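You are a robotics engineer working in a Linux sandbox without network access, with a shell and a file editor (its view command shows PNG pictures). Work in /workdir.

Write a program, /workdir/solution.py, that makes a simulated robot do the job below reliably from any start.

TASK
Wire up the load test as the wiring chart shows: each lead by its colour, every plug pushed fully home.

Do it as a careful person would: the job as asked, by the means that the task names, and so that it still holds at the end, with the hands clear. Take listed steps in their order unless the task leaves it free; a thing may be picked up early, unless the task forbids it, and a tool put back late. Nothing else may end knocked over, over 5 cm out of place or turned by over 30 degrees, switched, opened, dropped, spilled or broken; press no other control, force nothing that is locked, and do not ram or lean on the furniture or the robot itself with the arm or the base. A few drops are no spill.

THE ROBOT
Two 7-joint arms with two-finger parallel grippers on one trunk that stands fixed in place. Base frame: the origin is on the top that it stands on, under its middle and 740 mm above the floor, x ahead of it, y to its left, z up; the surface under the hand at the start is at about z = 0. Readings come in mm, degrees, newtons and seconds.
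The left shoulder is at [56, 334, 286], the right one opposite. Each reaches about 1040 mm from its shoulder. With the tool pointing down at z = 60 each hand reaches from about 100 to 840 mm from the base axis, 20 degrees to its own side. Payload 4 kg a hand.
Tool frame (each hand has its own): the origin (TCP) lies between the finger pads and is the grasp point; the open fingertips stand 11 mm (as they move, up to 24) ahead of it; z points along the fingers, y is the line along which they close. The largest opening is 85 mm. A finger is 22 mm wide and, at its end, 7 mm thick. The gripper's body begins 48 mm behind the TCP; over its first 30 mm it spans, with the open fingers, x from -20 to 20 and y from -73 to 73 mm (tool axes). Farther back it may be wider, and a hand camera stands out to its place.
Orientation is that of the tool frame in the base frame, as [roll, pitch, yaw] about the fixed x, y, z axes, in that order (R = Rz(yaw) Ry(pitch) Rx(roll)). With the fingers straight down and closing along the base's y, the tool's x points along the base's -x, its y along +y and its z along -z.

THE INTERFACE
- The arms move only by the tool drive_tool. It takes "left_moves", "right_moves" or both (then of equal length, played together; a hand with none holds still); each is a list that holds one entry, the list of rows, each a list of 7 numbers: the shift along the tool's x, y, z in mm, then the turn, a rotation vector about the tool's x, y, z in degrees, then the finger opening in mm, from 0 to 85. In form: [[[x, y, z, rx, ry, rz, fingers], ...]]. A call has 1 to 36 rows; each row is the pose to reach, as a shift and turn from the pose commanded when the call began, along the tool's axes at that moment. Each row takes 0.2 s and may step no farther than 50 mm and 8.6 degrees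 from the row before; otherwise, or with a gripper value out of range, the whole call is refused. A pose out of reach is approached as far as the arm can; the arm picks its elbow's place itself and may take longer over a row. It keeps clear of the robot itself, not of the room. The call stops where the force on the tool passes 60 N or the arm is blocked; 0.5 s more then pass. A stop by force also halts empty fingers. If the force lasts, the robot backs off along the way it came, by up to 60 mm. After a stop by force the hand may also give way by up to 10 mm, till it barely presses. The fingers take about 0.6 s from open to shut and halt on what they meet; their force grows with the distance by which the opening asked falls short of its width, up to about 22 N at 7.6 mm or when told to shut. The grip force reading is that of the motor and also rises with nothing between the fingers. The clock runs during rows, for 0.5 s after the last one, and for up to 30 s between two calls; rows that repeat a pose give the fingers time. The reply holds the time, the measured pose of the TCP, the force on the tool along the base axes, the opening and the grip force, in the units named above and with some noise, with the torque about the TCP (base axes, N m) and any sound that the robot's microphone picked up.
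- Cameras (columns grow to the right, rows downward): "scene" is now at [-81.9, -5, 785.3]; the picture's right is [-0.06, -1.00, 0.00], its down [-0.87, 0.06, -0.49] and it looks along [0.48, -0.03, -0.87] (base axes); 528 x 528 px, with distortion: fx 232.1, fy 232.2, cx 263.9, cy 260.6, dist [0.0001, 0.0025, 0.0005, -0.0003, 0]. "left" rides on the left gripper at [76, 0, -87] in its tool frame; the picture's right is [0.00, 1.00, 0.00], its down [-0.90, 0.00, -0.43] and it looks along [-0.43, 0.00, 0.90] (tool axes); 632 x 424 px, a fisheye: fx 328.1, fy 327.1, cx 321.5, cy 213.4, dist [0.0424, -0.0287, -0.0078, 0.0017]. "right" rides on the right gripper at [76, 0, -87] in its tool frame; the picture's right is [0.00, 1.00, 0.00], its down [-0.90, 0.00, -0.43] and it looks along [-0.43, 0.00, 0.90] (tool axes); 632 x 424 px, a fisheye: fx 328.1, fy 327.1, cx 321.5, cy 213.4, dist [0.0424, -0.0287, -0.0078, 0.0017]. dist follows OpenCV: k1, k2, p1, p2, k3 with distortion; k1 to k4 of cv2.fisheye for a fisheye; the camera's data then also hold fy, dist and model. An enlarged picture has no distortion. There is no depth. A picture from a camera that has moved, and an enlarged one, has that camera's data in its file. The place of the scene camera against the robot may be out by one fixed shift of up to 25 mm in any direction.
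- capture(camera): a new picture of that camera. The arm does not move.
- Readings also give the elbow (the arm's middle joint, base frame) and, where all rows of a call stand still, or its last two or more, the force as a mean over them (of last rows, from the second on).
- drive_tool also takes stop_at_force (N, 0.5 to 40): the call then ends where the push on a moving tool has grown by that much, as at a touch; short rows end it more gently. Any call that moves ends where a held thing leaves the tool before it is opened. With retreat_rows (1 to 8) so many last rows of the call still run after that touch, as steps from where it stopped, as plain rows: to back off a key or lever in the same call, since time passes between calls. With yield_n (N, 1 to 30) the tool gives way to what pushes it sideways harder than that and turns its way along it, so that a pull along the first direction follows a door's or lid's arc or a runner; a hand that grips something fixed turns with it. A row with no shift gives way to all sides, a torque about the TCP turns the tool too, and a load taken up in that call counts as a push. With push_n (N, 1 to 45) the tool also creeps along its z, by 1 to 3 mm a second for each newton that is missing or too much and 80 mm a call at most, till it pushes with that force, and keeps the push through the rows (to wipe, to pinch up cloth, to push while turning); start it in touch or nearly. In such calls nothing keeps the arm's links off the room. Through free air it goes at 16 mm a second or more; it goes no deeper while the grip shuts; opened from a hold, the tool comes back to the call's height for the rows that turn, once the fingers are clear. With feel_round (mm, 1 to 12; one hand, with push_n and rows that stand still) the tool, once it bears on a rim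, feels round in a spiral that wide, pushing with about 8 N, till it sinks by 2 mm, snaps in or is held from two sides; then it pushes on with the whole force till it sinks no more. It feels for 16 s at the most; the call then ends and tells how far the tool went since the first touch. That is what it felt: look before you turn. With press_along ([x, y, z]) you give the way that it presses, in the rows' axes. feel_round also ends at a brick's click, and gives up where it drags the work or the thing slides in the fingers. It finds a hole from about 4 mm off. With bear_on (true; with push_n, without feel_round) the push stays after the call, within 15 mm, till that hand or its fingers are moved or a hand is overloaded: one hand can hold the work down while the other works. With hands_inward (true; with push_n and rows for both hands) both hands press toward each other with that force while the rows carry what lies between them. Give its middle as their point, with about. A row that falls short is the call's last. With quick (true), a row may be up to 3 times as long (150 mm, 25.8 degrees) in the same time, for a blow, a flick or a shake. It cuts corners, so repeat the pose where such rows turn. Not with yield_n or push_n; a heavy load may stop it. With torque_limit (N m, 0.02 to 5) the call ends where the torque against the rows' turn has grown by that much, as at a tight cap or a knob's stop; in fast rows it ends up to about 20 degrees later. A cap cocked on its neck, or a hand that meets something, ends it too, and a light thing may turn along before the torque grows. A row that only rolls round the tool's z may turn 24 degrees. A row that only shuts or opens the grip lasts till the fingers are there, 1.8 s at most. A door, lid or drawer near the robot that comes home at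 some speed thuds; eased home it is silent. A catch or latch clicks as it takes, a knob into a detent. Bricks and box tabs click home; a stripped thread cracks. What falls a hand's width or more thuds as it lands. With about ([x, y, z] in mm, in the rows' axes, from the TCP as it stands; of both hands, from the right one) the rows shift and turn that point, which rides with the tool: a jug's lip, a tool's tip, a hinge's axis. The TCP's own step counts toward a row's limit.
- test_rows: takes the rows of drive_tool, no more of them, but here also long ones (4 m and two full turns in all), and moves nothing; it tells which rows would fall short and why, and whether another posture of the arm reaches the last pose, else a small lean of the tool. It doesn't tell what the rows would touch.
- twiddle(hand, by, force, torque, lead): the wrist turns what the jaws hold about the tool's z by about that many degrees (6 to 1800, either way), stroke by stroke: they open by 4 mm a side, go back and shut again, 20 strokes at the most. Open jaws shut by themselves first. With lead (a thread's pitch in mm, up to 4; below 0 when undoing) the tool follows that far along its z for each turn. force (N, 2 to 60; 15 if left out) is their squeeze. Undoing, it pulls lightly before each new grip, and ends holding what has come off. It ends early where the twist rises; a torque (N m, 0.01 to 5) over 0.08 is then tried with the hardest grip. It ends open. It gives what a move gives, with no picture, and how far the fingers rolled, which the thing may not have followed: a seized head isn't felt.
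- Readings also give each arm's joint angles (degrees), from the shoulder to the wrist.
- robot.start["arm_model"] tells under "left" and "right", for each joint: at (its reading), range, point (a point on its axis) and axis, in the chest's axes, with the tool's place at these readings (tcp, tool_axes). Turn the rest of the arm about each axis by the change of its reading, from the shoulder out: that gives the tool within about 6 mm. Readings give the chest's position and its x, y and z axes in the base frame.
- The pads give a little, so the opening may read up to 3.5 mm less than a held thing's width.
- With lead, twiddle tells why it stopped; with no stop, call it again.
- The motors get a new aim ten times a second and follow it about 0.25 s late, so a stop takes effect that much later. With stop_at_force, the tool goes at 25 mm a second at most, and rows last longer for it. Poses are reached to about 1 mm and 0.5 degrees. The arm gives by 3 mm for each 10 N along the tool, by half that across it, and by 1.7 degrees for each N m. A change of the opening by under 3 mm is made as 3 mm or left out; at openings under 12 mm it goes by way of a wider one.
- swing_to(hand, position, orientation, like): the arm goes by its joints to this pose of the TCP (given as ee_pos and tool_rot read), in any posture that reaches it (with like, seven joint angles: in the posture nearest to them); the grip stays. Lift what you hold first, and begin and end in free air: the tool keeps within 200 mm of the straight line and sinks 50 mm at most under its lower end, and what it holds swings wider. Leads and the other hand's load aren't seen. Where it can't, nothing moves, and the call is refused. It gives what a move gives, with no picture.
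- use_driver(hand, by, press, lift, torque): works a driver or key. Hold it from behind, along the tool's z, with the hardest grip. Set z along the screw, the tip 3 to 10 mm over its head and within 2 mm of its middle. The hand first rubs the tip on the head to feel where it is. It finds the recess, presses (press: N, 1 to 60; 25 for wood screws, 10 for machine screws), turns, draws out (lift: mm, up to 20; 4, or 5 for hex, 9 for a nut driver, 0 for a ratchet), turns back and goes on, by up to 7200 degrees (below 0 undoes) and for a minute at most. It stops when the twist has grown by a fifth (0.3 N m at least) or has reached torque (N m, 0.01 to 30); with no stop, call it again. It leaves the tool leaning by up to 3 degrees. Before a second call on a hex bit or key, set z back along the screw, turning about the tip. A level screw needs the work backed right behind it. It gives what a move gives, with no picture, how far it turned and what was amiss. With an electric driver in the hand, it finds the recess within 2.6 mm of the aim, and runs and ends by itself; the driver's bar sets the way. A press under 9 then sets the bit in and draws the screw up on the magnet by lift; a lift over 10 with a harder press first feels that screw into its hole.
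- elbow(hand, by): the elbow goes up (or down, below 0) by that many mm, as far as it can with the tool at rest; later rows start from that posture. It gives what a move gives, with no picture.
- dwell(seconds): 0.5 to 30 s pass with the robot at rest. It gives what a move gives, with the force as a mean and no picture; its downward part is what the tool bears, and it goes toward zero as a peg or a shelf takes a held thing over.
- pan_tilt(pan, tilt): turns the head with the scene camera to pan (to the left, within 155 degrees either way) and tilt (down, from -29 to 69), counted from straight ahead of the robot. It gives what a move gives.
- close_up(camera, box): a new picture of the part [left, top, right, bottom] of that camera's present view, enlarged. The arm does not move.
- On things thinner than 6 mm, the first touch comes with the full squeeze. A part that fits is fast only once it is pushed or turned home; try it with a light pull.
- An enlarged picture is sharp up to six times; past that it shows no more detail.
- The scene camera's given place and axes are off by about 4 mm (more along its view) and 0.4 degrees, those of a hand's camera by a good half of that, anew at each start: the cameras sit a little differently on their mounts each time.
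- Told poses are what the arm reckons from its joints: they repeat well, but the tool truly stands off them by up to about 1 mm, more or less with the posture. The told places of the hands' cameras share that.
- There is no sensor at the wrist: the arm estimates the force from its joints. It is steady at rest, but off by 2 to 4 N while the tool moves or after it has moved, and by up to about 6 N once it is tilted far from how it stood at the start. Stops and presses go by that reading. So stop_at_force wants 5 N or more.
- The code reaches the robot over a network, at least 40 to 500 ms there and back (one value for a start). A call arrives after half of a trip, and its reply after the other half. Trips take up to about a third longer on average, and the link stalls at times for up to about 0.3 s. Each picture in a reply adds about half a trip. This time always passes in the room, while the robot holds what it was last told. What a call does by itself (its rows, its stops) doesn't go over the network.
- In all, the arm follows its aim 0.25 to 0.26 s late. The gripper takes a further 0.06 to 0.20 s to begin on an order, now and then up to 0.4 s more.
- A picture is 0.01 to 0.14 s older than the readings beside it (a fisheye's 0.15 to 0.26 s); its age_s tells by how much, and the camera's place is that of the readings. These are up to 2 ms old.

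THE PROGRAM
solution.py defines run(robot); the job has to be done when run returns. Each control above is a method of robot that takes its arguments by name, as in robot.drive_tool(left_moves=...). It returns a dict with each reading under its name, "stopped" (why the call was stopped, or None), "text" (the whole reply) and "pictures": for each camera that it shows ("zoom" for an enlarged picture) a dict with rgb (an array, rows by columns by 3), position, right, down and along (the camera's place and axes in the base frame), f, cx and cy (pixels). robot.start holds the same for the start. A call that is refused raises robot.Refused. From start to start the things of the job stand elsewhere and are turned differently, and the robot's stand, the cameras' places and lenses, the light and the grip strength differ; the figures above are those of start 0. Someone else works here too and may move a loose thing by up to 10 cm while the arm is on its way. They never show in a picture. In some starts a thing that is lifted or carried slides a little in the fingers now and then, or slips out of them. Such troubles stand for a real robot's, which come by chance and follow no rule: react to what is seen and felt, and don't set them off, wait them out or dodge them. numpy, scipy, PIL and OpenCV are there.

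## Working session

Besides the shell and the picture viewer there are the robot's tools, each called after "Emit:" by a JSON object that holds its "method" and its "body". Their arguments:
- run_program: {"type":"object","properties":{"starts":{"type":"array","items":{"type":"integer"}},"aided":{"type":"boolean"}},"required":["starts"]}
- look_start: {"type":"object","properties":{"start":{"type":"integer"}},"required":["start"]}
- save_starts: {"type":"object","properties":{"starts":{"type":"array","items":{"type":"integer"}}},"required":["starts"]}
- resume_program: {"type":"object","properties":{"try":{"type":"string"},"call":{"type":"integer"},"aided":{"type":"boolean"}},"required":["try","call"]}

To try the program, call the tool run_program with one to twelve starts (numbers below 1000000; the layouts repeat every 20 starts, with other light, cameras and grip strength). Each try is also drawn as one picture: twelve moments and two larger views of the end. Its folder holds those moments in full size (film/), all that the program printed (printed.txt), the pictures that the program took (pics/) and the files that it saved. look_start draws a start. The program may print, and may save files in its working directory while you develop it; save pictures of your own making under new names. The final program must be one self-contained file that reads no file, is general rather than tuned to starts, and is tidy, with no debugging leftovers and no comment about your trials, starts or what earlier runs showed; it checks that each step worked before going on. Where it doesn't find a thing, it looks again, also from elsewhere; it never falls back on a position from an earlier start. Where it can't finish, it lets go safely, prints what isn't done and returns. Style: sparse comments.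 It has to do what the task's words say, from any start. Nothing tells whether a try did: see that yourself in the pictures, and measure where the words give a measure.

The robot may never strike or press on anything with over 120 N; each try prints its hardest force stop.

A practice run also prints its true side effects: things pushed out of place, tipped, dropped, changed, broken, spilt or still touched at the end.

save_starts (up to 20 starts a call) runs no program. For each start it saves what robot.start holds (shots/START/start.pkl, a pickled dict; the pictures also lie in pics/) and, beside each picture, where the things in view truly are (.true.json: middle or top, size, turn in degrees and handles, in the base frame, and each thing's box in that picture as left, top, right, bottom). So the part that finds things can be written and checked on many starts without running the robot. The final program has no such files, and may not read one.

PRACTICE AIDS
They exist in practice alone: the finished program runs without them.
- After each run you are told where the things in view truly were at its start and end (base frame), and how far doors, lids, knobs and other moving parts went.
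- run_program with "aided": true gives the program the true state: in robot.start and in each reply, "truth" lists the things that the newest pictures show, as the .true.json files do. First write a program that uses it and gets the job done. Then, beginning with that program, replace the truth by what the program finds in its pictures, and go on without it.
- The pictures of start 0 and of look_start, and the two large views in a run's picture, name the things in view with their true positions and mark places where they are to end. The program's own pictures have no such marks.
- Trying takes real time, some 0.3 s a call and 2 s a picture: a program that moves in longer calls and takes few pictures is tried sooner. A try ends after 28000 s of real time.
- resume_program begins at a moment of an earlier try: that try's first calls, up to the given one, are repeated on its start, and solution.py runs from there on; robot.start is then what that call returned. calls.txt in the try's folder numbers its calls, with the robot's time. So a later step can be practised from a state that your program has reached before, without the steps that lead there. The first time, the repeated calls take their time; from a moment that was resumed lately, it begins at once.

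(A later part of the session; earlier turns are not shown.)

Emit:
{"method": "run_program", "body": {"starts": [267,269,270,273,274,277,278,279,280,285,288,292]}}

```text
start 267: the program ran to its end; ended at 864 s after 321 calls; force stops 0; side effects: none; picture: runs/045_start267/film.png
truly, at the start (base frame, mm): red test lead middle [286.0, 23.0, 2.0]; red plug middle [274.0, 237.0, 6.0], turned 79.0 degrees; red plug middle [298.0, -192.0, 6.0], turned 52.0 degrees; black test lead middle [175.0, -22.0, 2.0]; black plug middle [143.0, 191.0, 6.0], turned 114.0 degrees; black plug middle [206.0, -234.0, 6.0], turned 73.0 degrees; yellow test lead middle [236.0, -210.0, 4.0]; yellow plug middle [198.0, -9.0, 6.0], turned -99.0 degrees; yellow plug middle [296.0, -410.0, 6.0], turned 3.0 degrees; green test lead middle [327.0, -118.0, 2.0]; green plug middle [315.0, 96.0, 6.0], turned 53.0 degrees; green plug middle [340.0, -333.0, 6.0], turned 93.0 degrees; blue test lead middle [244.0, -140.0, 2.0]; blue plug middle [252.0, 75.0, 6.0], turned 106.0 degrees; blue plug middle [234.0, -355.0, 6.0], turned 60.0 degrees; wiring chart middle [595.0, -26.0, 133.0], turned -90.0 degrees
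truly, at the end (base frame, mm): red test lead middle [247.0, 147.0, 16.0]; red plug middle [358.0, 209.0, 36.0], turned 89.0 degrees; red plug middle [358.0, 75.0, 36.0], turned 145.0 degrees; black test lead middle [246.0, 98.0, 18.0]; black plug middle [358.0, 161.0, 36.0], turned 89.0 degrees; black plug middle [358.0, 33.0, 36.0], turned 134.0 degrees; yellow test lead middle [246.0, -80.0, 19.0]; yellow plug middle [358.0, -153.0, 36.0], turned 90.0 degrees; yellow plug middle [358.0, -27.0, 36.0], turned 132.0 degrees; green test lead middle [246.0, -249.0, 16.0]; green plug middle [357.0, -311.0, 36.0], turned 62.0 degrees; green plug middle [358.0, -201.0, 36.0], turned 90.0 degrees; blue test lead middle [275.0, -212.0, 14.0]; blue plug middle [358.0, -69.0, 36.0], turned 80.0 degrees; blue plug middle [358.0, -359.0, 36.0], turned -90.0 degrees; dummy load middle [424.0, -335.0, 55.0], turned -90.0 degrees
All ten plugs are home.

start 269: the program ran to its end; ended at 1180 s after 455 calls; force stops 0; side effects: none; picture: runs/045_start269/film.png
truly, at the start (base frame, mm): red test lead middle [251.0, 77.0, 2.0]; red plug middle [256.0, 292.0, 6.0], turned 74.0 degrees; red plug middle [245.0, -138.0, 6.0], turned 48.0 degrees; black test lead middle [147.0, 28.0, 2.0]; black plug middle [143.0, 242.0, 6.0], turned -159.0 degrees; black plug middle [152.0, -187.0, 6.0], turned 44.0 degrees; yellow test lead middle [136.0, 50.0, 3.0]; yellow plug middle [184.0, 257.0, 6.0], turned 154.0 degrees; yellow plug middle [107.0, -157.0, 6.0], turned -146.0 degrees; green test lead middle [271.0, -68.0, 2.0]; green plug middle [273.0, 147.0, 6.0], turned 49.0 degrees; green plug middle [269.0, -283.0, 6.0], turned 90.0 degrees; blue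 test lead middle [189.0, -79.0, 2.0]; blue plug middle [191.0, 136.0, 6.0], turned 161.0 degrees; blue plug middle [186.0, -294.0, 6.0], turned 33.0 degrees; bench supply middle [373.0, 235.0, 58.0], turned -90.0 degrees
truly, at the end (base frame, mm): red test lead middle [196.0, 189.0, 16.0]; red plug middle [308.0, 260.0, 36.0], turned -68.0 degrees; red plug middle [308.0, 125.0, 36.0], turned -90.0 degrees; black test lead middle [197.0, 144.0, 16.0]; black plug middle [306.0, 212.0, 36.0], turned -88.0 degrees; black plug middle [308.0, 83.0, 36.0], turned 103.0 degrees; yellow test lead middle [199.0, -38.0, 13.0]; yellow plug middle [308.0, 23.0, 36.0], turned 57.0 degrees; yellow plug middle [308.0, -103.0, 36.0], turned -143.0 degrees; green test lead middle [196.0, -219.0, 17.0]; green plug middle [308.0, -151.0, 36.0], turned -90.0 degrees; green plug middle [307.0, -262.0, 36.0], turned -160.0 degrees; blue test lead middle [224.0, -163.0, 14.0]; blue plug middle [307.0, -310.0, 36.0], turned 78.0 degrees; blue plug middle [308.0, -19.0, 36.0], turned 129.0 degrees
All ten plugs are home.

start 270: the program ran to its end; ended at 954 s after 358 calls; force stops 0; side effects: none; picture: runs/045_start270/film.png
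truly, at the start (base frame, mm): red test lead middle [287.0, 81.0, 2.0]; red plug middle [303.0, 295.0, 6.0], turned 71.0 degrees; red plug middle [272.0, -133.0, 6.0], turned 45.0 degrees; black test lead middle [214.0, 83.0, 2.0]; black plug middle [261.0, 293.0, 6.0], turned 104.0 degrees; black plug middle [167.0, -127.0, 6.0], turned 65.0 degrees; yellow test lead middle [156.0, -19.0, 2.0]; yellow plug middle [173.0, 195.0, 6.0], turned 136.0 degrees; yellow plug middle [139.0, -233.0, 6.0], turned 114.0 degrees; green test lead middle [324.0, -45.0, 2.0]; green plug middle [318.0, 169.0, 6.0], turned 52.0 degrees; green plug middle [332.0, -260.0, 6.0], turned 92.0 degrees; blue test lead middle [235.0, -19.0, 2.0]; blue plug middle [256.0, 194.0, 6.0], turned 78.0 degrees; blue plug middle [230.0, -234.0, 6.0], turned 68.0 degrees; bench supply middle [423.0, 285.0, 58.0], turned -90.0 degrees
truly, at the end (base frame, mm): red test lead middle [249.0, 222.0, 16.0]; red plug middle [357.0, 309.0, 36.0], turned 24.0 degrees; red plug middle [358.0, 175.0, 36.0], turned -145.0 degrees; black test lead middle [247.0, 188.0, 16.0]; black plug middle [357.0, 261.0, 36.0], turned -85.0 degrees; black plug middle [358.0, 133.0, 36.0], turned -109.0 degrees; yellow test lead middle [248.0, 22.0, 15.0]; yellow plug middle [358.0, -53.0, 36.0], turned -28.0 degrees; yellow plug middle [358.0, 73.0, 36.0], turned -140.0 degrees; green test lead middle [245.0, -162.0, 17.0]; green plug middle [357.0, -211.0, 36.0], turned 155.0 degrees; green plug middle [358.0, -101.0, 36.0], turned 90.0 degrees; blue test lead middle [275.0, -112.0, 14.0]; blue plug middle [358.0, -259.0, 36.0], turned 9.0 degrees; blue plug middle [358.0, 31.0, 36.0], turned -174.0 degrees; bench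 supply middle [423.0, 285.0, 58.0], turned -90.0 degrees
All ten plugs are home.

start 273: the program ran to its end; ended at 835 s after 309 calls; force stops 0; side effects: none; picture: runs/045_start273/film.png
truly, at the start (base frame, mm): red test lead middle [272.0, 154.0, 2.0]; red plug middle [265.0, 369.0, 6.0], turned 77.0 degrees; red plug middle [279.0, -61.0, 6.0], turned 51.0 degrees; black test lead middle [222.0, 147.0, 2.0]; black plug middle [222.0, 362.0, 6.0], turned 125.0 degrees; black plug middle [221.0, -68.0, 6.0], turned 74.0 degrees; yellow test lead middle [147.0, 78.0, 2.0]; yellow plug middle [182.0, 290.0, 6.0], turned 130.0 degrees; yellow plug middle [113.0, -134.0, 6.0], turned 108.0 degrees; green test lead middle [313.0, 69.0, 2.0]; green plug middle [315.0, 283.0, 6.0], turned 49.0 degrees; green plug middle [311.0, -147.0, 6.0], turned 89.0 degrees; blue test lead middle [257.0, 43.0, 2.0]; blue plug middle [258.0, 259.0, 6.0], turned 113.0 degrees; blue plug middle [255.0, -171.0, 6.0], turned 53.0 degrees; bench supply middle [408.0, 335.0, 58.0], turned -89.0 degrees
truly, at the end (base frame, mm): red test lead middle [246.0, 291.0, 15.0]; red plug middle [358.0, 225.0, 36.0], turned -45.0 degrees; red plug middle [358.0, 360.0, 36.0], turned -91.0 degrees; black test lead middle [246.0, 253.0, 14.0]; black plug middle [358.0, 183.0, 36.0], turned -57.0 degrees; black plug middle [358.0, 312.0, 36.0], turned -169.0 degrees; yellow test lead middle [246.0, 67.0, 16.0]; yellow plug middle [358.0, 123.0, 36.0], turned 14.0 degrees; yellow plug middle [358.0, -3.0, 36.0], turned -122.0 degrees; green test lead middle [245.0, -114.0, 15.0]; green plug middle [358.0, -51.0, 36.0], turned -90.0 degrees; green plug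 middle [358.0, -168.0, 36.0], turned -46.0 degrees; blue test lead middle [277.0, -66.0, 14.0]; blue plug middle [358.0, -216.0, 36.0], turned 39.0 degrees; blue plug middle [358.0, 81.0, 36.0], turned -147.0 degrees; bench supply middle [424.0, 336.0, 58.0], turned -90.0 degrees
All ten plugs are home.

start 274: the program ran to its end; ended at 687 s after 280 calls; force stops 0; side effects: none; picture: runs/045_start274/film.png
truly, at the start (base frame, mm): red test lead middle [292.0, -21.0, 3.0]; red plug middle [316.0, 192.0, 6.0], turned 127.0 degrees; red plug middle [255.0, -233.0, 6.0], turned -103.0 degrees; black test lead middle [178.0, -2.0, 2.0]; black plug middle [183.0, 212.0, 6.0], turned 149.0 degrees; black plug middle [173.0, -217.0, 6.0], turned 57.0 degrees; yellow test lead middle [181.0, -127.0, 3.0]; yellow plug middle [161.0, 86.0, 6.0], turned 147.0 degrees; yellow plug middle [200.0, -341.0, 6.0], turned -5.0 degrees; green test lead middle [336.0, -134.0, 2.0]; green plug middle [339.0, 80.0, 6.0], turned 49.0 degrees; green plug middle [334.0, -350.0, 6.0], turned 89.0 degrees; blue test lead middle [274.0, -196.0, 2.0]; blue plug middle [256.0, 16.0, 6.0], turned -129.0 degrees; blue plug middle [296.0, -409.0, 6.0], turned -132.0 degrees; dummy load middle [423.0, -335.0, 55.0], turned -90.0 degrees
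truly, at the end (base frame, mm): red test lead middle [247.0, 131.0, 17.0]; red plug middle [358.0, 75.0, 36.0], turned 75.0 degrees; red plug middle [357.0, 209.0, 36.0], turned 90.0 degrees; black test lead middle [246.0, 92.0, 16.0]; black plug middle [358.0, 33.0, 36.0], turned -11.0 degrees; black plug middle [357.0, 162.0, 36.0], turned 21.0 degrees; yellow test lead middle [247.0, -79.0, 17.0]; yellow plug middle [358.0, -153.0, 36.0], turned 90.0 degrees; yellow plug middle [358.0, -27.0, 36.0], turned 148.0 degrees; green test lead middle [245.0, -251.0, 14.0]; green plug middle [358.0, -201.0, 36.0], turned 83.0 degrees; green plug middle [358.0, -311.0, 36.0], turned 102.0 degrees; blue test lead middle [272.0, -212.0, 21.0]; blue plug middle [358.0, -359.0, 36.0], turned 90.0 degrees; blue plug middle [358.0, -69.0, 36.0], turned 105.0 degrees; dummy load middle [424.0, -335.0, 55.0], turned -90.0 degrees
All ten plugs are home.

start 277: the program ran to its end; ended at 680 s after 271 calls; force stops 0; side effects: none; picture: runs/045_start277/film.png
truly, at the start (base frame, mm): red test lead middle [253.0, 11.0, 2.0]; red plug middle [251.0, 226.0, 6.0], turned 76.0 degrees; red plug middle [254.0, -204.0, 6.0], turned 49.0 degrees; black test lead middle [166.0, 18.0, 3.0]; black plug middle [154.0, 232.0, 6.0], turned 133.0 degrees; black plug middle [177.0, -197.0, 6.0], turned -72.0 degrees; yellow test lead middle [71.0, 47.0, 2.0]; yellow plug middle [9.0, 253.0, 6.0], turned 157.0 degrees; yellow plug middle [133.0, -159.0, 6.0], turned 134.0 degrees; green test lead middle [269.0, -115.0, 2.0]; green plug middle [278.0, 100.0, 6.0], turned 47.0 degrees; green plug middle [260.0, -330.0, 6.0], turned 88.0 degrees; blue test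 lead middle [174.0, -93.0, 2.0]; blue plug middle [197.0, 119.0, 6.0], turned 177.0 degrees; blue plug middle [135.0, -303.0, 6.0], turned 21.0 degrees; bench ammeter middle [373.0, -127.0, 50.0], turned -90.0 degrees
truly, at the end (base frame, mm): red test lead middle [197.0, 177.0, 17.0]; red plug middle [308.0, 125.0, 36.0], turned -84.0 degrees; red plug middle [308.0, 259.0, 36.0], turned -91.0 degrees; black test lead middle [196.0, 138.0, 17.0]; black plug middle [308.0, 83.0, 36.0], turned 11.0 degrees; black plug middle [308.0, 211.0, 36.0], turned 90.0 degrees; yellow test lead middle [196.0, -29.0, 17.0]; yellow plug middle [308.0, -103.0, 36.0], turned 90.0 degrees; yellow plug middle [308.0, 23.0, 36.0], turned 129.0 degrees; green test lead middle [202.0, -181.0, 13.0]; green plug middle [308.0, -151.0, 36.0], turned 62.0 degrees; green plug middle [308.0, -261.0, 36.0], turned -136.0 degrees; blue test lead middle [223.0, -164.0, 20.0]; blue plug middle [308.0, -19.0, 36.0], turned -70.0 degrees; blue plug middle [308.0, -309.0, 36.0], turned -55.0 degrees
All ten plugs are home.

start 278: the program ran to its end; ended at 761 s after 290 calls; force stops 0; side effects: none; picture: runs/045_start278/film.png
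truly, at the start (base frame, mm): red test lead middle [330.0, 64.0, 2.0]; red plug middle [331.0, 272.0, 6.0], turned 154.0 degrees; red plug middle [292.0, -145.0, 6.0], turned 70.0 degrees; black test lead middle [180.0, 88.0, 2.0]; black plug middle [158.0, 302.0, 6.0], turned 107.0 degrees; black plug middle [206.0, -125.0, 6.0], turned 89.0 degrees; yellow test lead middle [135.0, 28.0, 2.0]; yellow plug middle [106.0, 241.0, 6.0], turned 147.0 degrees; yellow plug middle [164.0, -185.0, 6.0], turned 125.0 degrees; green test lead middle [338.0, -31.0, 3.0]; green plug middle [298.0, 175.0, 6.0], turned -44.0 degrees; green plug middle [335.0, -244.0, 6.0], turned 116.0 degrees; blue test lead middle [202.0, 14.0, 2.0]; blue plug middle [173.0, 227.0, 6.0], turned 148.0 degrees; blue plug middle [231.0, -199.0, 6.0], turned 39.0 degrees; bench ammeter middle [423.0, -77.0, 50.0], turned -90.0 degrees
truly, at the end (base frame, mm): red test lead middle [247.0, 235.0, 15.0]; red plug middle [358.0, 175.0, 36.0], turned 72.0 degrees; red plug middle [357.0, 310.0, 36.0], turned -122.0 degrees; black test lead middle [245.0, 204.0, 17.0]; black plug middle [358.0, 133.0, 36.0], turned 66.0 degrees; black plug middle [357.0, 262.0, 36.0], turned -86.0 degrees; yellow test lead middle [246.0, 20.0, 17.0]; yellow plug middle [358.0, -53.0, 36.0], turned 90.0 degrees; yellow plug middle [358.0, 73.0, 36.0], turned -94.0 degrees; green test lead middle [247.0, -170.0, 16.0]; green plug middle [358.0, -101.0, 36.0], turned -90.0 degrees; green plug middle [358.0, -211.0, 36.0], turned 108.0 degrees; blue test lead middle [277.0, -116.0, 13.0]; blue plug middle [358.0, -259.0, 36.0], turned 72.0 degrees; blue plug middle [358.0, 31.0, 36.0], turned 106.0 degrees; bench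 supply middle [423.0, 285.0, 58.0], turned -90.0 degrees
All ten plugs are home.

start 279: the program ran to its end; ended at 660 s after 268 calls; force stops 0; side effects: none; picture: runs/045_start279/film.png
truly, at the start (base frame, mm): red test lead middle [285.0, 2.0, 2.0]; red plug middle [277.0, 217.0, 6.0], turned 77.0 degrees; red plug middle [293.0, -213.0, 6.0], turned 51.0 degrees; black test lead middle [337.0, -31.0, 2.0]; black plug middle [334.0, 184.0, 6.0], turned 131.0 degrees; black plug middle [339.0, -246.0, 6.0], turned 48.0 degrees; yellow test lead middle [156.0, -160.0, 2.0]; yellow plug middle [180.0, 54.0, 6.0], turned 132.0 degrees; yellow plug middle [133.0, -374.0, 6.0], turned 109.0 degrees; green test lead middle [327.0, -123.0, 2.0]; green plug middle [322.0, 92.0, 6.0], turned 25.0 degrees; green plug middle [334.0, -338.0, 6.0], turned 116.0 degrees; blue test lead middle [218.0, -70.0, 2.0]; blue plug middle [189.0, 143.0, 6.0], turned 121.0 degrees; blue plug middle [245.0, -283.0, 6.0], turned 62.0 degrees; dummy load middle [423.0, -335.0, 55.0], turned -90.0 degrees
truly, at the end (base frame, mm): red test lead middle [251.0, 123.0, 16.0]; red plug middle [358.0, 210.0, 36.0], turned -85.0 degrees; red plug middle [358.0, 75.0, 36.0], turned 61.0 degrees; black test lead middle [247.0, 106.0, 15.0]; black plug middle [357.0, 162.0, 36.0], turned 60.0 degrees; black plug middle [358.0, 33.0, 36.0], turned -90.0 degrees; yellow test lead middle [246.0, -90.0, 17.0]; yellow plug middle [358.0, -153.0, 36.0], turned 76.0 degrees; yellow plug middle [358.0, -27.0, 36.0], turned 155.0 degrees; green test lead middle [244.0, -259.0, 17.0]; green plug middle [357.0, -311.0, 36.0], turned 102.0 degrees; green plug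 middle [358.0, -201.0, 36.0], turned 90.0 degrees; blue test lead middle [273.0, -211.0, 16.0]; blue plug middle [357.0, -359.0, 36.0], turned 90.0 degrees; blue plug middle [358.0, -69.0, 36.0], turned 99.0 degrees; dummy load middle [424.0, -335.0, 55.0], turned -90.0 degrees
All ten plugs are home.

start 280: the program ran to its end; ended at 2715 s after 931 calls; force stops 0; side effects: none; picture: runs/045_start280/film.png
truly, at the start (base frame, mm): red test lead middle [301.0, 82.0, 3.0]; red plug middle [312.0, 297.0, 6.0], turned 144.0 degrees; red plug middle [299.0, -133.0, 6.0], turned -93.0 degrees; black test lead middle [175.0, 86.0, 3.0]; black plug middle [143.0, 297.0, 6.0], turned -158.0 degrees; black plug middle [229.0, -122.0, 6.0], turned -49.0 degrees; yellow test lead middle [161.0, -71.0, 2.0]; yellow plug middle [119.0, 139.0, 6.0], turned -148.0 degrees; yellow plug middle [207.0, -279.0, 6.0], turned -84.0 degrees; green test lead middle [310.0, 12.0, 2.0]; green plug middle [326.0, 226.0, 6.0], turned 62.0 degrees; green plug middle [292.0, -201.0, 6.0], turned -161.0 degrees; blue test lead middle [207.0, 27.0, 3.0]; blue plug middle [264.0, 233.0, 6.0], turned 45.0 degrees; blue plug middle [143.0, -178.0, 6.0], turned -108.0 degrees; bench supply middle [423.0, 285.0, 58.0], turned -90.0 degrees
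truly, at the end (base frame, mm): red test lead middle [206.0, 182.0, 26.0]; red plug middle [346.0, 293.0, 36.0], turned -74.0 degrees; red plug middle [229.0, 98.0, 36.0], turned -52.0 degrees; black test lead middle [216.0, 133.0, 41.0]; black plug middle [256.0, 65.0, 36.0], turned 124.0 degrees; black plug middle [352.0, 246.0, 36.0], turned 103.0 degrees; yellow test lead middle [219.0, -53.0, 24.0]; yellow plug middle [294.0, 19.0, 36.0], turned -49.0 degrees; yellow plug middle [357.0, -70.0, 36.0], turned -107.0 degrees; green test lead middle [219.0, 15.0, 4.0]; green plug middle [252.0, 202.0, 8.0], turned 131.0 degrees; green plug middle [245.0, -117.0, 6.0], turned -38.0 degrees; blue test lead middle [243.0, -157.0, 17.0]; blue plug middle [357.0, -259.0, 36.0], turned -92.0 degrees; blue plug middle [321.0, -13.0, 36.0], turned 131.0 degrees; bench supply middle [415.0, 279.0, 58.0], turned -82.0 degrees
Not done: the red lead is not in the board; the yellow lead is not in the board; the blue lead is not in the board; the green lead is not in the ammeter; the green lead is not in the load.

start 285: the program ran to its end; ended at 765 s after 309 calls; force stops 0; side effects: none; picture: runs/045_start285/film.png
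truly, at the start (base frame, mm): red test lead middle [260.0, 137.0, 2.0]; red plug middle [240.0, 351.0, 6.0], turned 79.0 degrees; red plug middle [280.0, -77.0, 6.0], turned 54.0 degrees; black test lead middle [195.0, 97.0, 3.0]; black plug middle [205.0, 308.0, 6.0], turned 176.0 degrees; black plug middle [171.0, -110.0, 6.0], turned -100.0 degrees; yellow test lead middle [193.0, -89.0, 2.0]; yellow plug middle [168.0, 124.0, 6.0], turned 114.0 degrees; yellow plug middle [215.0, -302.0, 6.0], turned 127.0 degrees; green test lead middle [314.0, 59.0, 2.0]; green plug middle [312.0, 274.0, 6.0], turned 51.0 degrees; green plug middle [318.0, -156.0, 6.0], turned 91.0 degrees; blue test lead middle [207.0, -26.0, 3.0]; blue plug middle [248.0, 185.0, 6.0], turned 167.0 degrees; blue plug middle [168.0, -237.0, 6.0], turned 31.0 degrees; bench ammeter middle [423.0, -77.0, 50.0], turned -90.0 degrees
truly, at the end (base frame, mm): red test lead middle [247.0, 230.0, 15.0]; red plug middle [358.0, 175.0, 36.0], turned -67.0 degrees; red plug middle [357.0, 309.0, 36.0], turned 117.0 degrees; black test lead middle [245.0, 205.0, 16.0]; black plug middle [358.0, 133.0, 36.0], turned 142.0 degrees; black plug middle [357.0, 261.0, 36.0], turned 171.0 degrees; yellow test lead middle [248.0, 19.0, 14.0]; yellow plug middle [358.0, -53.0, 36.0], turned -48.0 degrees; yellow plug middle [358.0, 73.0, 36.0], turned -105.0 degrees; green test lead middle [246.0, -157.0, 14.0]; green plug middle [358.0, -101.0, 36.0], turned 85.0 degrees; green plug middle [358.0, -212.0, 36.0], turned -90.0 degrees; blue test lead middle [272.0, -112.0, 22.0]; blue plug middle [358.0, -259.0, 36.0], turned 84.0 degrees; blue plug middle [358.0, 31.0, 36.0], turned 169.0 degrees; bench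 supply middle [423.0, 285.0, 58.0], turned -90.0 degrees
All ten plugs are home.

start 288: the program ran to its end; ended at 730 s after 281 calls; force stops 0; side effects: none; picture: runs/045_start288/film.png
truly, at the start (base frame, mm): red test lead middle [235.0, 158.0, 3.0]; red plug middle [223.0, 373.0, 6.0], turned 60.0 degrees; red plug middle [244.0, -57.0, 6.0], turned -81.0 degrees; black test lead middle [126.0, 115.0, 3.0]; black plug middle [125.0, 330.0, 6.0], turned 154.0 degrees; black plug middle [140.0, -99.0, 6.0], turned -54.0 degrees; yellow test lead middle [121.0, -25.0, 2.0]; yellow plug middle [145.0, 188.0, 6.0], turned 133.0 degrees; yellow plug middle [93.0, -238.0, 6.0], turned -162.0 degrees; green test lead middle [268.0, -1.0, 2.0]; green plug middle [259.0, 213.0, 6.0], turned 66.0 degrees; green plug middle [281.0, -216.0, 6.0], turned 94.0 degrees; blue test lead middle [239.0, 80.0, 2.0]; blue plug middle [258.0, 292.0, 6.0], turned -69.0 degrees; blue plug middle [223.0, -134.0, 6.0], turned -67.0 degrees; bench ammeter middle [373.0, -27.0, 50.0], turned -90.0 degrees
truly, at the end (base frame, mm): red test lead middle [209.0, 315.0, 18.0]; red plug middle [307.0, 359.0, 36.0], turned 90.0 degrees; red plug middle [308.0, 225.0, 36.0], turned -146.0 degrees; black test lead middle [195.0, 252.0, 16.0]; black plug middle [308.0, 183.0, 36.0], turned -35.0 degrees; black plug middle [307.0, 311.0, 36.0], turned 125.0 degrees; yellow test lead middle [197.0, 56.0, 15.0]; yellow plug middle [308.0, -3.0, 36.0], turned 36.0 degrees; yellow plug middle [308.0, 123.0, 36.0], turned -118.0 degrees; green test lead middle [200.0, -130.0, 15.0]; green plug middle [308.0, -51.0, 36.0], turned -90.0 degrees; green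 plug middle [307.0, -162.0, 36.0], turned 149.0 degrees; blue test lead middle [222.0, -68.0, 22.0]; blue plug middle [308.0, 81.0, 36.0], turned -90.0 degrees; blue plug middle [308.0, -210.0, 36.0], turned -28.0 degrees; bench supply middle [373.0, 335.0, 58.0], turned -90.0 degrees
All ten plugs are home.

start 292: the program ran to its end; ended at 711 s after 281 calls; force stops 0; side effects: none; picture: runs/045_start292/film.png
truly, at the start (base frame, mm): red test lead middle [324.0, 133.0, 2.0]; red plug middle [308.0, 347.0, 6.0], turned 69.0 degrees; red plug middle [339.0, -82.0, 6.0], turned 39.0 degrees; black test lead middle [177.0, 106.0, 2.0]; black plug middle [134.0, 316.0, 6.0], turned -140.0 degrees; black plug middle [213.0, -104.0, 6.0], turned -79.0 degrees; yellow test lead middle [183.0, -17.0, 3.0]; yellow plug middle [188.0, 198.0, 6.0], turned -92.0 degrees; yellow plug middle [176.0, -232.0, 6.0], turned 112.0 degrees; green test lead middle [319.0, -35.0, 2.0]; green plug middle [315.0, 180.0, 6.0], turned 25.0 degrees; green plug middle [324.0, -250.0, 6.0], turned 89.0 degrees; blue test lead middle [251.0, 64.0, 2.0]; blue plug middle [251.0, 279.0, 6.0], turned 114.0 degrees; blue plug middle [251.0, -151.0, 6.0], turned 56.0 degrees; bench supply middle [423.0, 285.0, 58.0], turned -90.0 degrees
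truly, at the end (base frame, mm): red test lead middle [247.0, 237.0, 16.0]; red plug middle [358.0, 310.0, 36.0], turned -37.0 degrees; red plug middle [358.0, 175.0, 36.0], turned -90.0 degrees; black test lead middle [245.0, 187.0, 18.0]; black plug middle [358.0, 133.0, 36.0], turned 90.0 degrees; black plug middle [357.0, 262.0, 36.0], turned -114.0 degrees; yellow test lead middle [246.0, 16.0, 16.0]; yellow plug middle [358.0, -53.0, 36.0], turned 90.0 degrees; yellow plug middle [358.0, 73.0, 36.0], turned 102.0 degrees; green test lead middle [247.0, -168.0, 15.0]; green plug middle [358.0, -101.0, 36.0], turned 20.0 degrees; green plug middle [357.0, -212.0, 36.0], turned 91.0 degrees; blue test lead middle [278.0, -118.0, 13.0]; blue plug middle [358.0, 31.0, 36.0], turned 44.0 degrees; blue plug middle [357.0, -259.0, 36.0], turned -142.0 degrees; bench supply middle [423.0, 285.0, 58.0], turned -90.0 degrees
All ten plugs are home.
```

```bash
cd /workdir && cat dev/ov.py; cat runs/045_start280/printed.txt | head; wc -l runs/045_start280/calls.txt; head -40 runs/045_start280/calls.txt | cut -c1-160; ls runs/045_start280/pics | wc -l
```

```text
# overview strips of an unlogged run: ov.py run out [first last] 
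import sys,glob,json,cv2,numpy as np
run=glob.glob('runs/*'+sys.argv[1])[-1]
z=sorted(glob.glob(run+'/pics/*zoom.png')); zz=[f for f in z if json.load(open(f[:-3]+'json'))['position'][2]>700]
trip=[zz[i:i+3] for i in range(len(zz)%3,len(zz),3)]
a,b=(int(sys.argv[3]),int(sys.argv[4])) if len(sys.argv)>3 else (0,99)
ims=[]
for k,t in list(enumerate(trip))[a:b]:
    im=cv2.imread(t[2]); h=im.shape[0]; im=cv2.resize(im[int(h*.38):],(620,384),interpolation=cv2.INTER_AREA); cv2.putText(im,'%d %s'%(k,t[2][-12:-9]),(4,16),0,.6,(255,0,255),2); ims.append(im)
while len(ims)%3: ims.append(ims[0]*0)
cv2.imwrite(sys.argv[2],np.vstack([np.hstack(ims[i:i+3]) for i in range(0,len(ims),3)])); print(len(trip))
Not done: the red lead is not in the board; the yellow lead is not in the board; the blue lead is not in the board; the green lead is not in the ammeter; the green lead is not in the load.
931 runs/045_start280/calls.txt
1 1.2 s drive_tool
2 6.9 s swing_to
3 11.6 s drive_tool
4 11.7 s close_up
5 16.2 s drive_tool
6 17.5 s drive_tool
7 19.9 s swing_to
8 24.5 s drive_tool
9 24.7 s close_up
10 29.0 s drive_tool
11 30.3 s pan_tilt
12 30.4 s capture
13 31.3 s swing_to
14 32.1 s swing_to
15 32.3 s close_up
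16 32.5 s close_up
17 41.7 s swing_to
18 41.9 s close_up
19 45.8 s swing_to
20 50.7 s swing_to
21 50.8 s close_up
22 53.4 s swing_to
23 56.0 s close_up
24 57.1 s close_up
25 57.4 s close_up
26 57.5 s close_up
27 66.1 s swing_to
28 67.5 s drive_tool
29 67.7 s close_up
30 69.2 s drive_tool
31 71.2 s drive_tool
32 79.6 s drive_tool
33 83.5 s drive_tool
34 83.6 s close_up
35 95.5 s drive_tool
36 107.1 s drive_tool
37 111.5 s drive_tool
38 115.5 s drive_tool
39 115.6 s close_up
40 117.4 s drive_tool
610
```

View /workdir/runs/045_start280/film.png

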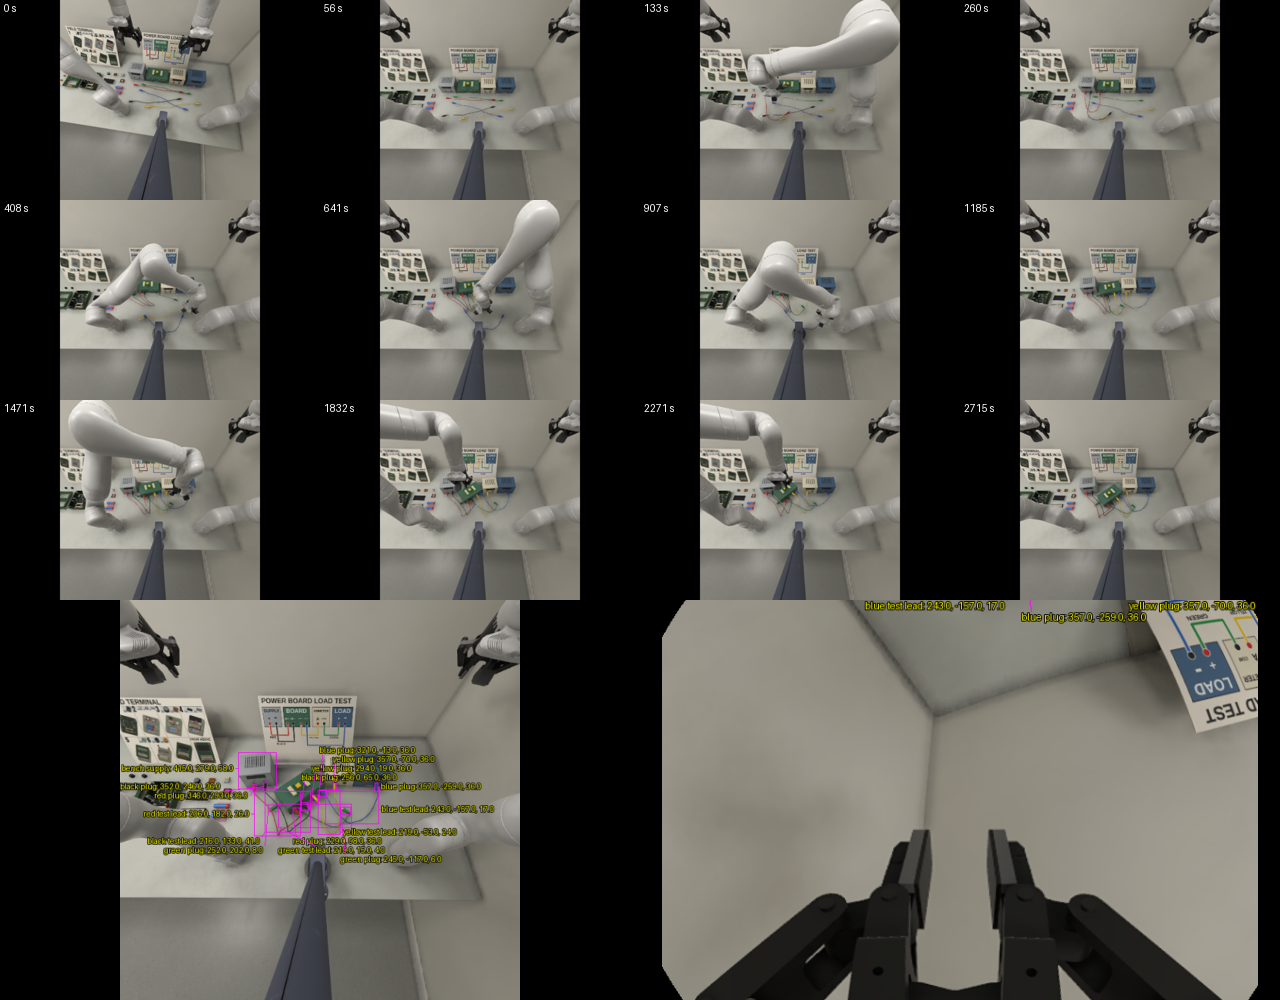

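```bash
cd /workdir && python3 dev/ov.py 045_start280 dev/v.jpg 0 12
```

```text
52
```

View /workdir/dev/v.jpg

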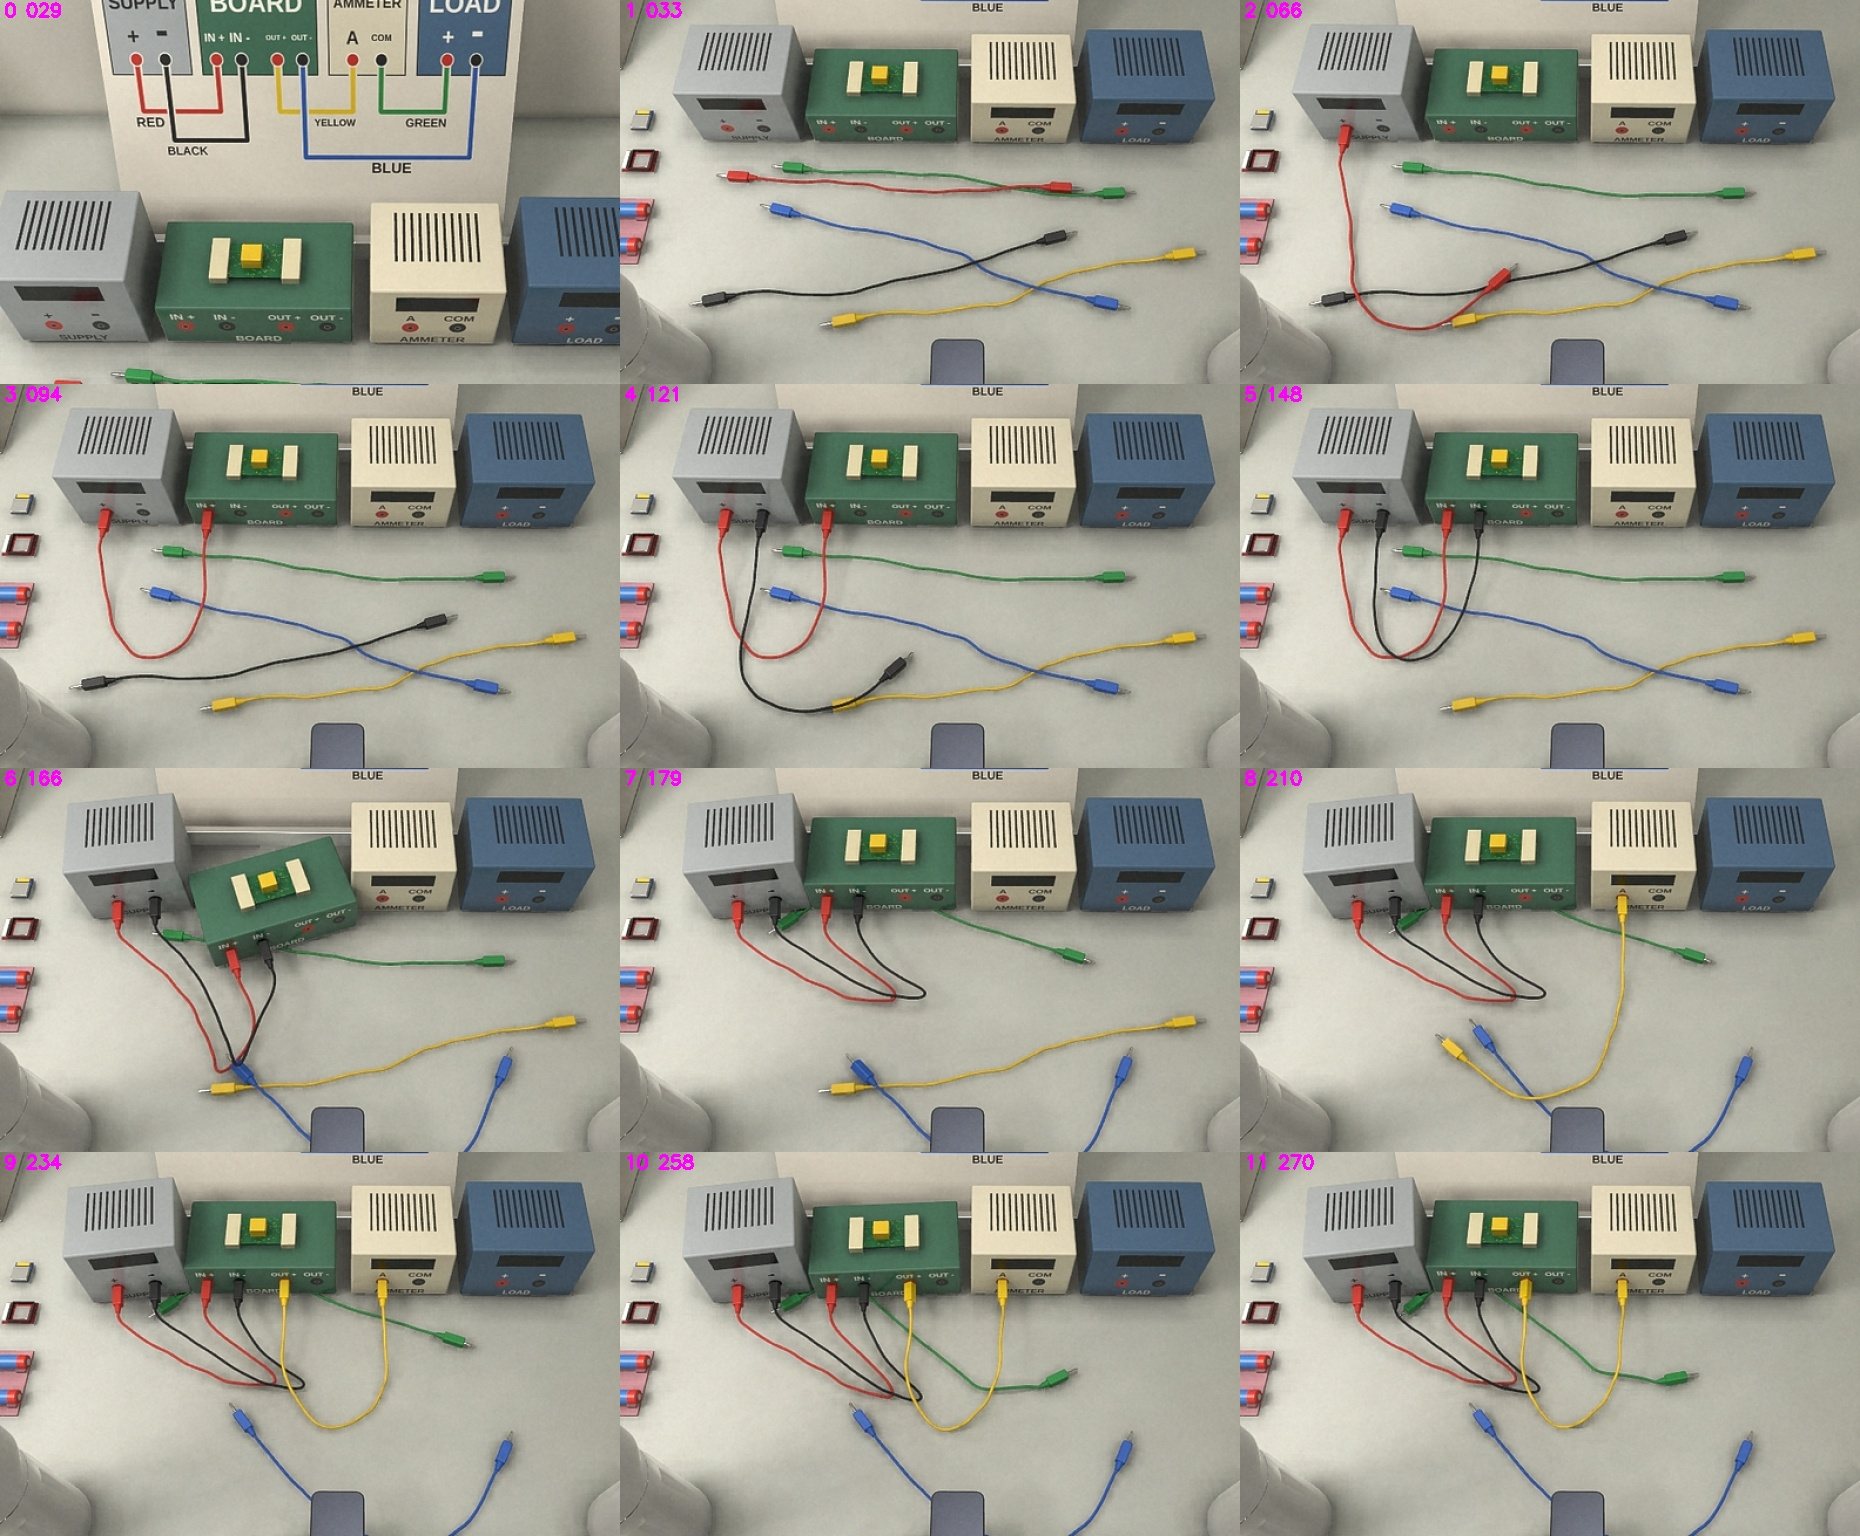

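```bash
cd /workdir && ls runs/045_start280/pics/*.png | sed 's/.*\///' | awk -F_ '$1>=145 && $1<=180' | tr '\n' ' '; sed -n 140,172p runs/045_start280/calls.txt | tr '\n' ';'; cat dev/dbg.py | head -80
```

```text
146_zoom.png 147_zoom.png 148_zoom.png 151_zoom.png 156_zoom.png 164_zoom.png 165_zoom.png 166_zoom.png 177_zoom.png 178_zoom.png 179_zoom.png 140 369.1 s drive_tool;141 375.5 s drive_tool;142 381.1 s drive_tool;143 382.2 s drive_tool;144 384.8 s drive_tool;145 386.4 s drive_tool;146 391.0 s swing_to;147 391.1 s close_up;148 391.4 s close_up;149 391.6 s close_up;150 399.7 s swing_to;151 401.2 s drive_tool;152 401.3 s close_up;153 402.8 s drive_tool;154 404.8 s drive_tool;155 407.6 s drive_tool;156 411.3 s drive_tool;157 411.4 s close_up;158 425.1 s drive_tool;159 438.6 s drive_tool;160 442.8 s drive_tool;161 446.8 s drive_tool;162 447.0 s close_up;163 448.8 s drive_tool;164 448.9 s close_up;165 450.3 s drive_tool;166 451.4 s drive_tool;167 453.8 s drive_tool;168 457.0 s drive_tool;169 459.9 s drive_tool;170 464.5 s drive_tool;171 466.2 s drive_tool;172 469.2 s drive_tool;import time, json, pickle, cv2, numpy as np
LOG=[None]; CALLS=[0]; T0=time.time(); LAST={}
def fmt(v):
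    if isinstance(v,np.ndarray) and v.ndim==0: v=float(v)
    if isinstance(v,np.ndarray): return '['+' '.join(fmt(x) for x in v)+']'
    if isinstance(v,(float,np.floating)): return '%.2f'%v if abs(v)<1 else '%.1f'%v
    if isinstance(v,(list,tuple)): return '('+' '.join(fmt(x) for x in v)+')'
    return str(v)
def note(*a):
    with open('log.txt','a') as f: f.write('%03d '%CALLS[0]+' '.join(fmt(x) for x in a)+'\n')
def overlay(view,at,axes):
    import sys
    sol=LAST['mod']; m=sol['outline'](view,at,axes); im=np.uint8(view.rgb).copy()
    cs,_=cv2.findContours(m,cv2.RETR_EXTERNAL,cv2.CHAIN_APPROX_NONE); cv2.drawContours(im,cs,-1,(255,0,255),1)
    cv2.circle(im,tuple(int(v) for v in view.project(at+30*axes[:,0])),3,(0,255,255),-1)
    cv2.imwrite('o%03d.jpg'%CALLS[0],im[:,:,::-1])
    T=LAST.get('truth')
    if T:
        P=[np.array(t['centre']) for t in T if 'plug' in t['name']]
        if P: c=at+3*axes[:,0]; t=min((t for t in T if 'plug' in t['name']),key=lambda t:np.linalg.norm(t['centre']-c)); note('   err',c-t['centre'],'pitch',round(float(abs(np.degrees(np.arcsin(axes[2,0]))))),abs(90-t['tilt']))
def snapshot(table,plugs):
    im=np.uint8(np.clip(table.rgb*150,0,255)).copy()
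    for p in plugs:
        a=(p.at[:2]-table.low)[::-1]; d=np.array([np.sin(np.radians(p.heading)),np.cos(np.radians(p.heading))])
        cv2.line(im,tuple(int(v) for v in a+18*d),tuple(int(v) for v in a+40*d),(255,0,255),1)
    cv2.imwrite('t%03d.jpg'%CALLS[0],im[::-1,::-1,::-1])
def keep(d):
    d['truth']=LAST.get('truth'); pickle.dump(d,open('k%03d.pkl'%CALLS[0],'wb'))
def checkpoint(c):
    D={k:v for k,v in c.__dict__.items() if k not in('robot','arms','eye','state','setbacks','ground')}
    D['setbacks']=[(tuple(p),tuple(g)) for p,g in c.setbacks]
    pickle.dump(dict(D=D,eye=(c.eye.picture,c.eye.position),state={k:v for k,v in c.state.items() if k not in('pictures','truth')},
        arms=[{k:v for k,v in a.__dict__.items() if k!='cell'} for a in c.arms]),open('c%03d.pkl'%CALLS[0],'wb'))
def restore(ns,robot,path):
    d=pickle.load(open(path,'rb')); c=object.__new__(ns['Cell']); c.__dict__.update(d['D']); c.robot=robot; c.state=d['state']
    c.setbacks=[(ns['Plug'](*p),ns['PINCH'] if tuple(g)==(0,0,0,0) else ns['Grip'](*g)) for p,g in c.setbacks]
    c.eye=ns['View'](d['eye'][0]); c.eye.position=d['eye'][1]; c.arms=[]
    for a in d['arms']:
        arm=object.__new__(ns['Arm']); arm.__dict__.update(a); arm.cell=c; c.arms.append(arm)
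    if 'tries' not in d['D']:
        c.tries=ns['Counter'](); c.surveyed=c.sockets.copy(); c.row=np.percentile(c.sockets[:,0],80); c.tops=None
    CALLS[0]=int(path[-7:-4]); return c
def film(cell):
    pass
class Proxy:
    def __init__(s,r): s._r=r; s.start=r.start; s.Refused=r.Refused
    def __getattr__(s,name):
        f=getattr(s._r,name)
        def call(**kw):
            CALLS[0]+=1
            r=f(**kw)
            h=kw.get('hand') or ('left' if 'left_moves' in kw else 'right' if 'right_moves' in kw else None)
            T=r.get('truth')
            if T is not None and name in('close_up','capture'): LAST['truth']=T['things'] if isinstance(T,dict) else T
            if h:
                extra=[l[:170] for l in r['text'].split('\n') if not l.startswith(('clock','left_','right_','chest','head','stops so far','left joints','right joints'))]
                o={k:v for k,v in kw.items() if k in('stop_at_force','push_n','feel_round')}
                with open('moves.txt','a') as g: g.write('%03d %.0f %s %s %s F%s g%.1f q%s el%s %s %s\n'%(CALLS[0],r['clock'],name[:5],h[0],fmt(np.array(r[h+'_ee_pos'])),fmt(np.array(r[h+'_wrist_force'])),r[h+'_finger_gap'],np.int32(r[h+'_joint angles']),np.int32(r[h+'_elbow']),o or '',extra or ''))
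            return r
        return call
def launch(robot,path='/workdir/dev/sol.py',entry=None):
    import traceback, shutil
    shutil.copy(path,'sol_used.py')
    ns=dict(note=note,overlay=overlay,snapshot=snapshot,film=film,keep=keep,checkpoint=checkpoint,__name__='sol'); exec(compile(open(path).read(),'sol.py','exec'),ns); LAST['mod']=ns
    try: (entry or (lambda ns,r: ns['run'](r)))(ns,Proxy(robot))
    except Exception: traceback.print_exc(limit=-3); note(traceback.format_exc())
    note('real',time.time()-T0)
def auto(robot,tweak=None):
    if robot.start['clock']<1: return launch(robot)
    import glob
    best=None
    for f in glob.glob('/workdir/runs/*/c[0-9]*.pkl'):
        s=pickle.load(open(f,'rb'))['state']; d=abs(s['clock']-robot.start['clock'])
        if best is None or d<best[0]: best=(d,f)
    note('resume',*best)
    def entry(ns,r):
        c=restore(ns,r,best[1]); c.state={**c.state,**{k:v for k,v in robot.start.items() if k!='pictures'}}
        if tweak: tweak(ns,c)
        print(c.wire())
    launch(robot,entry=entry)
```

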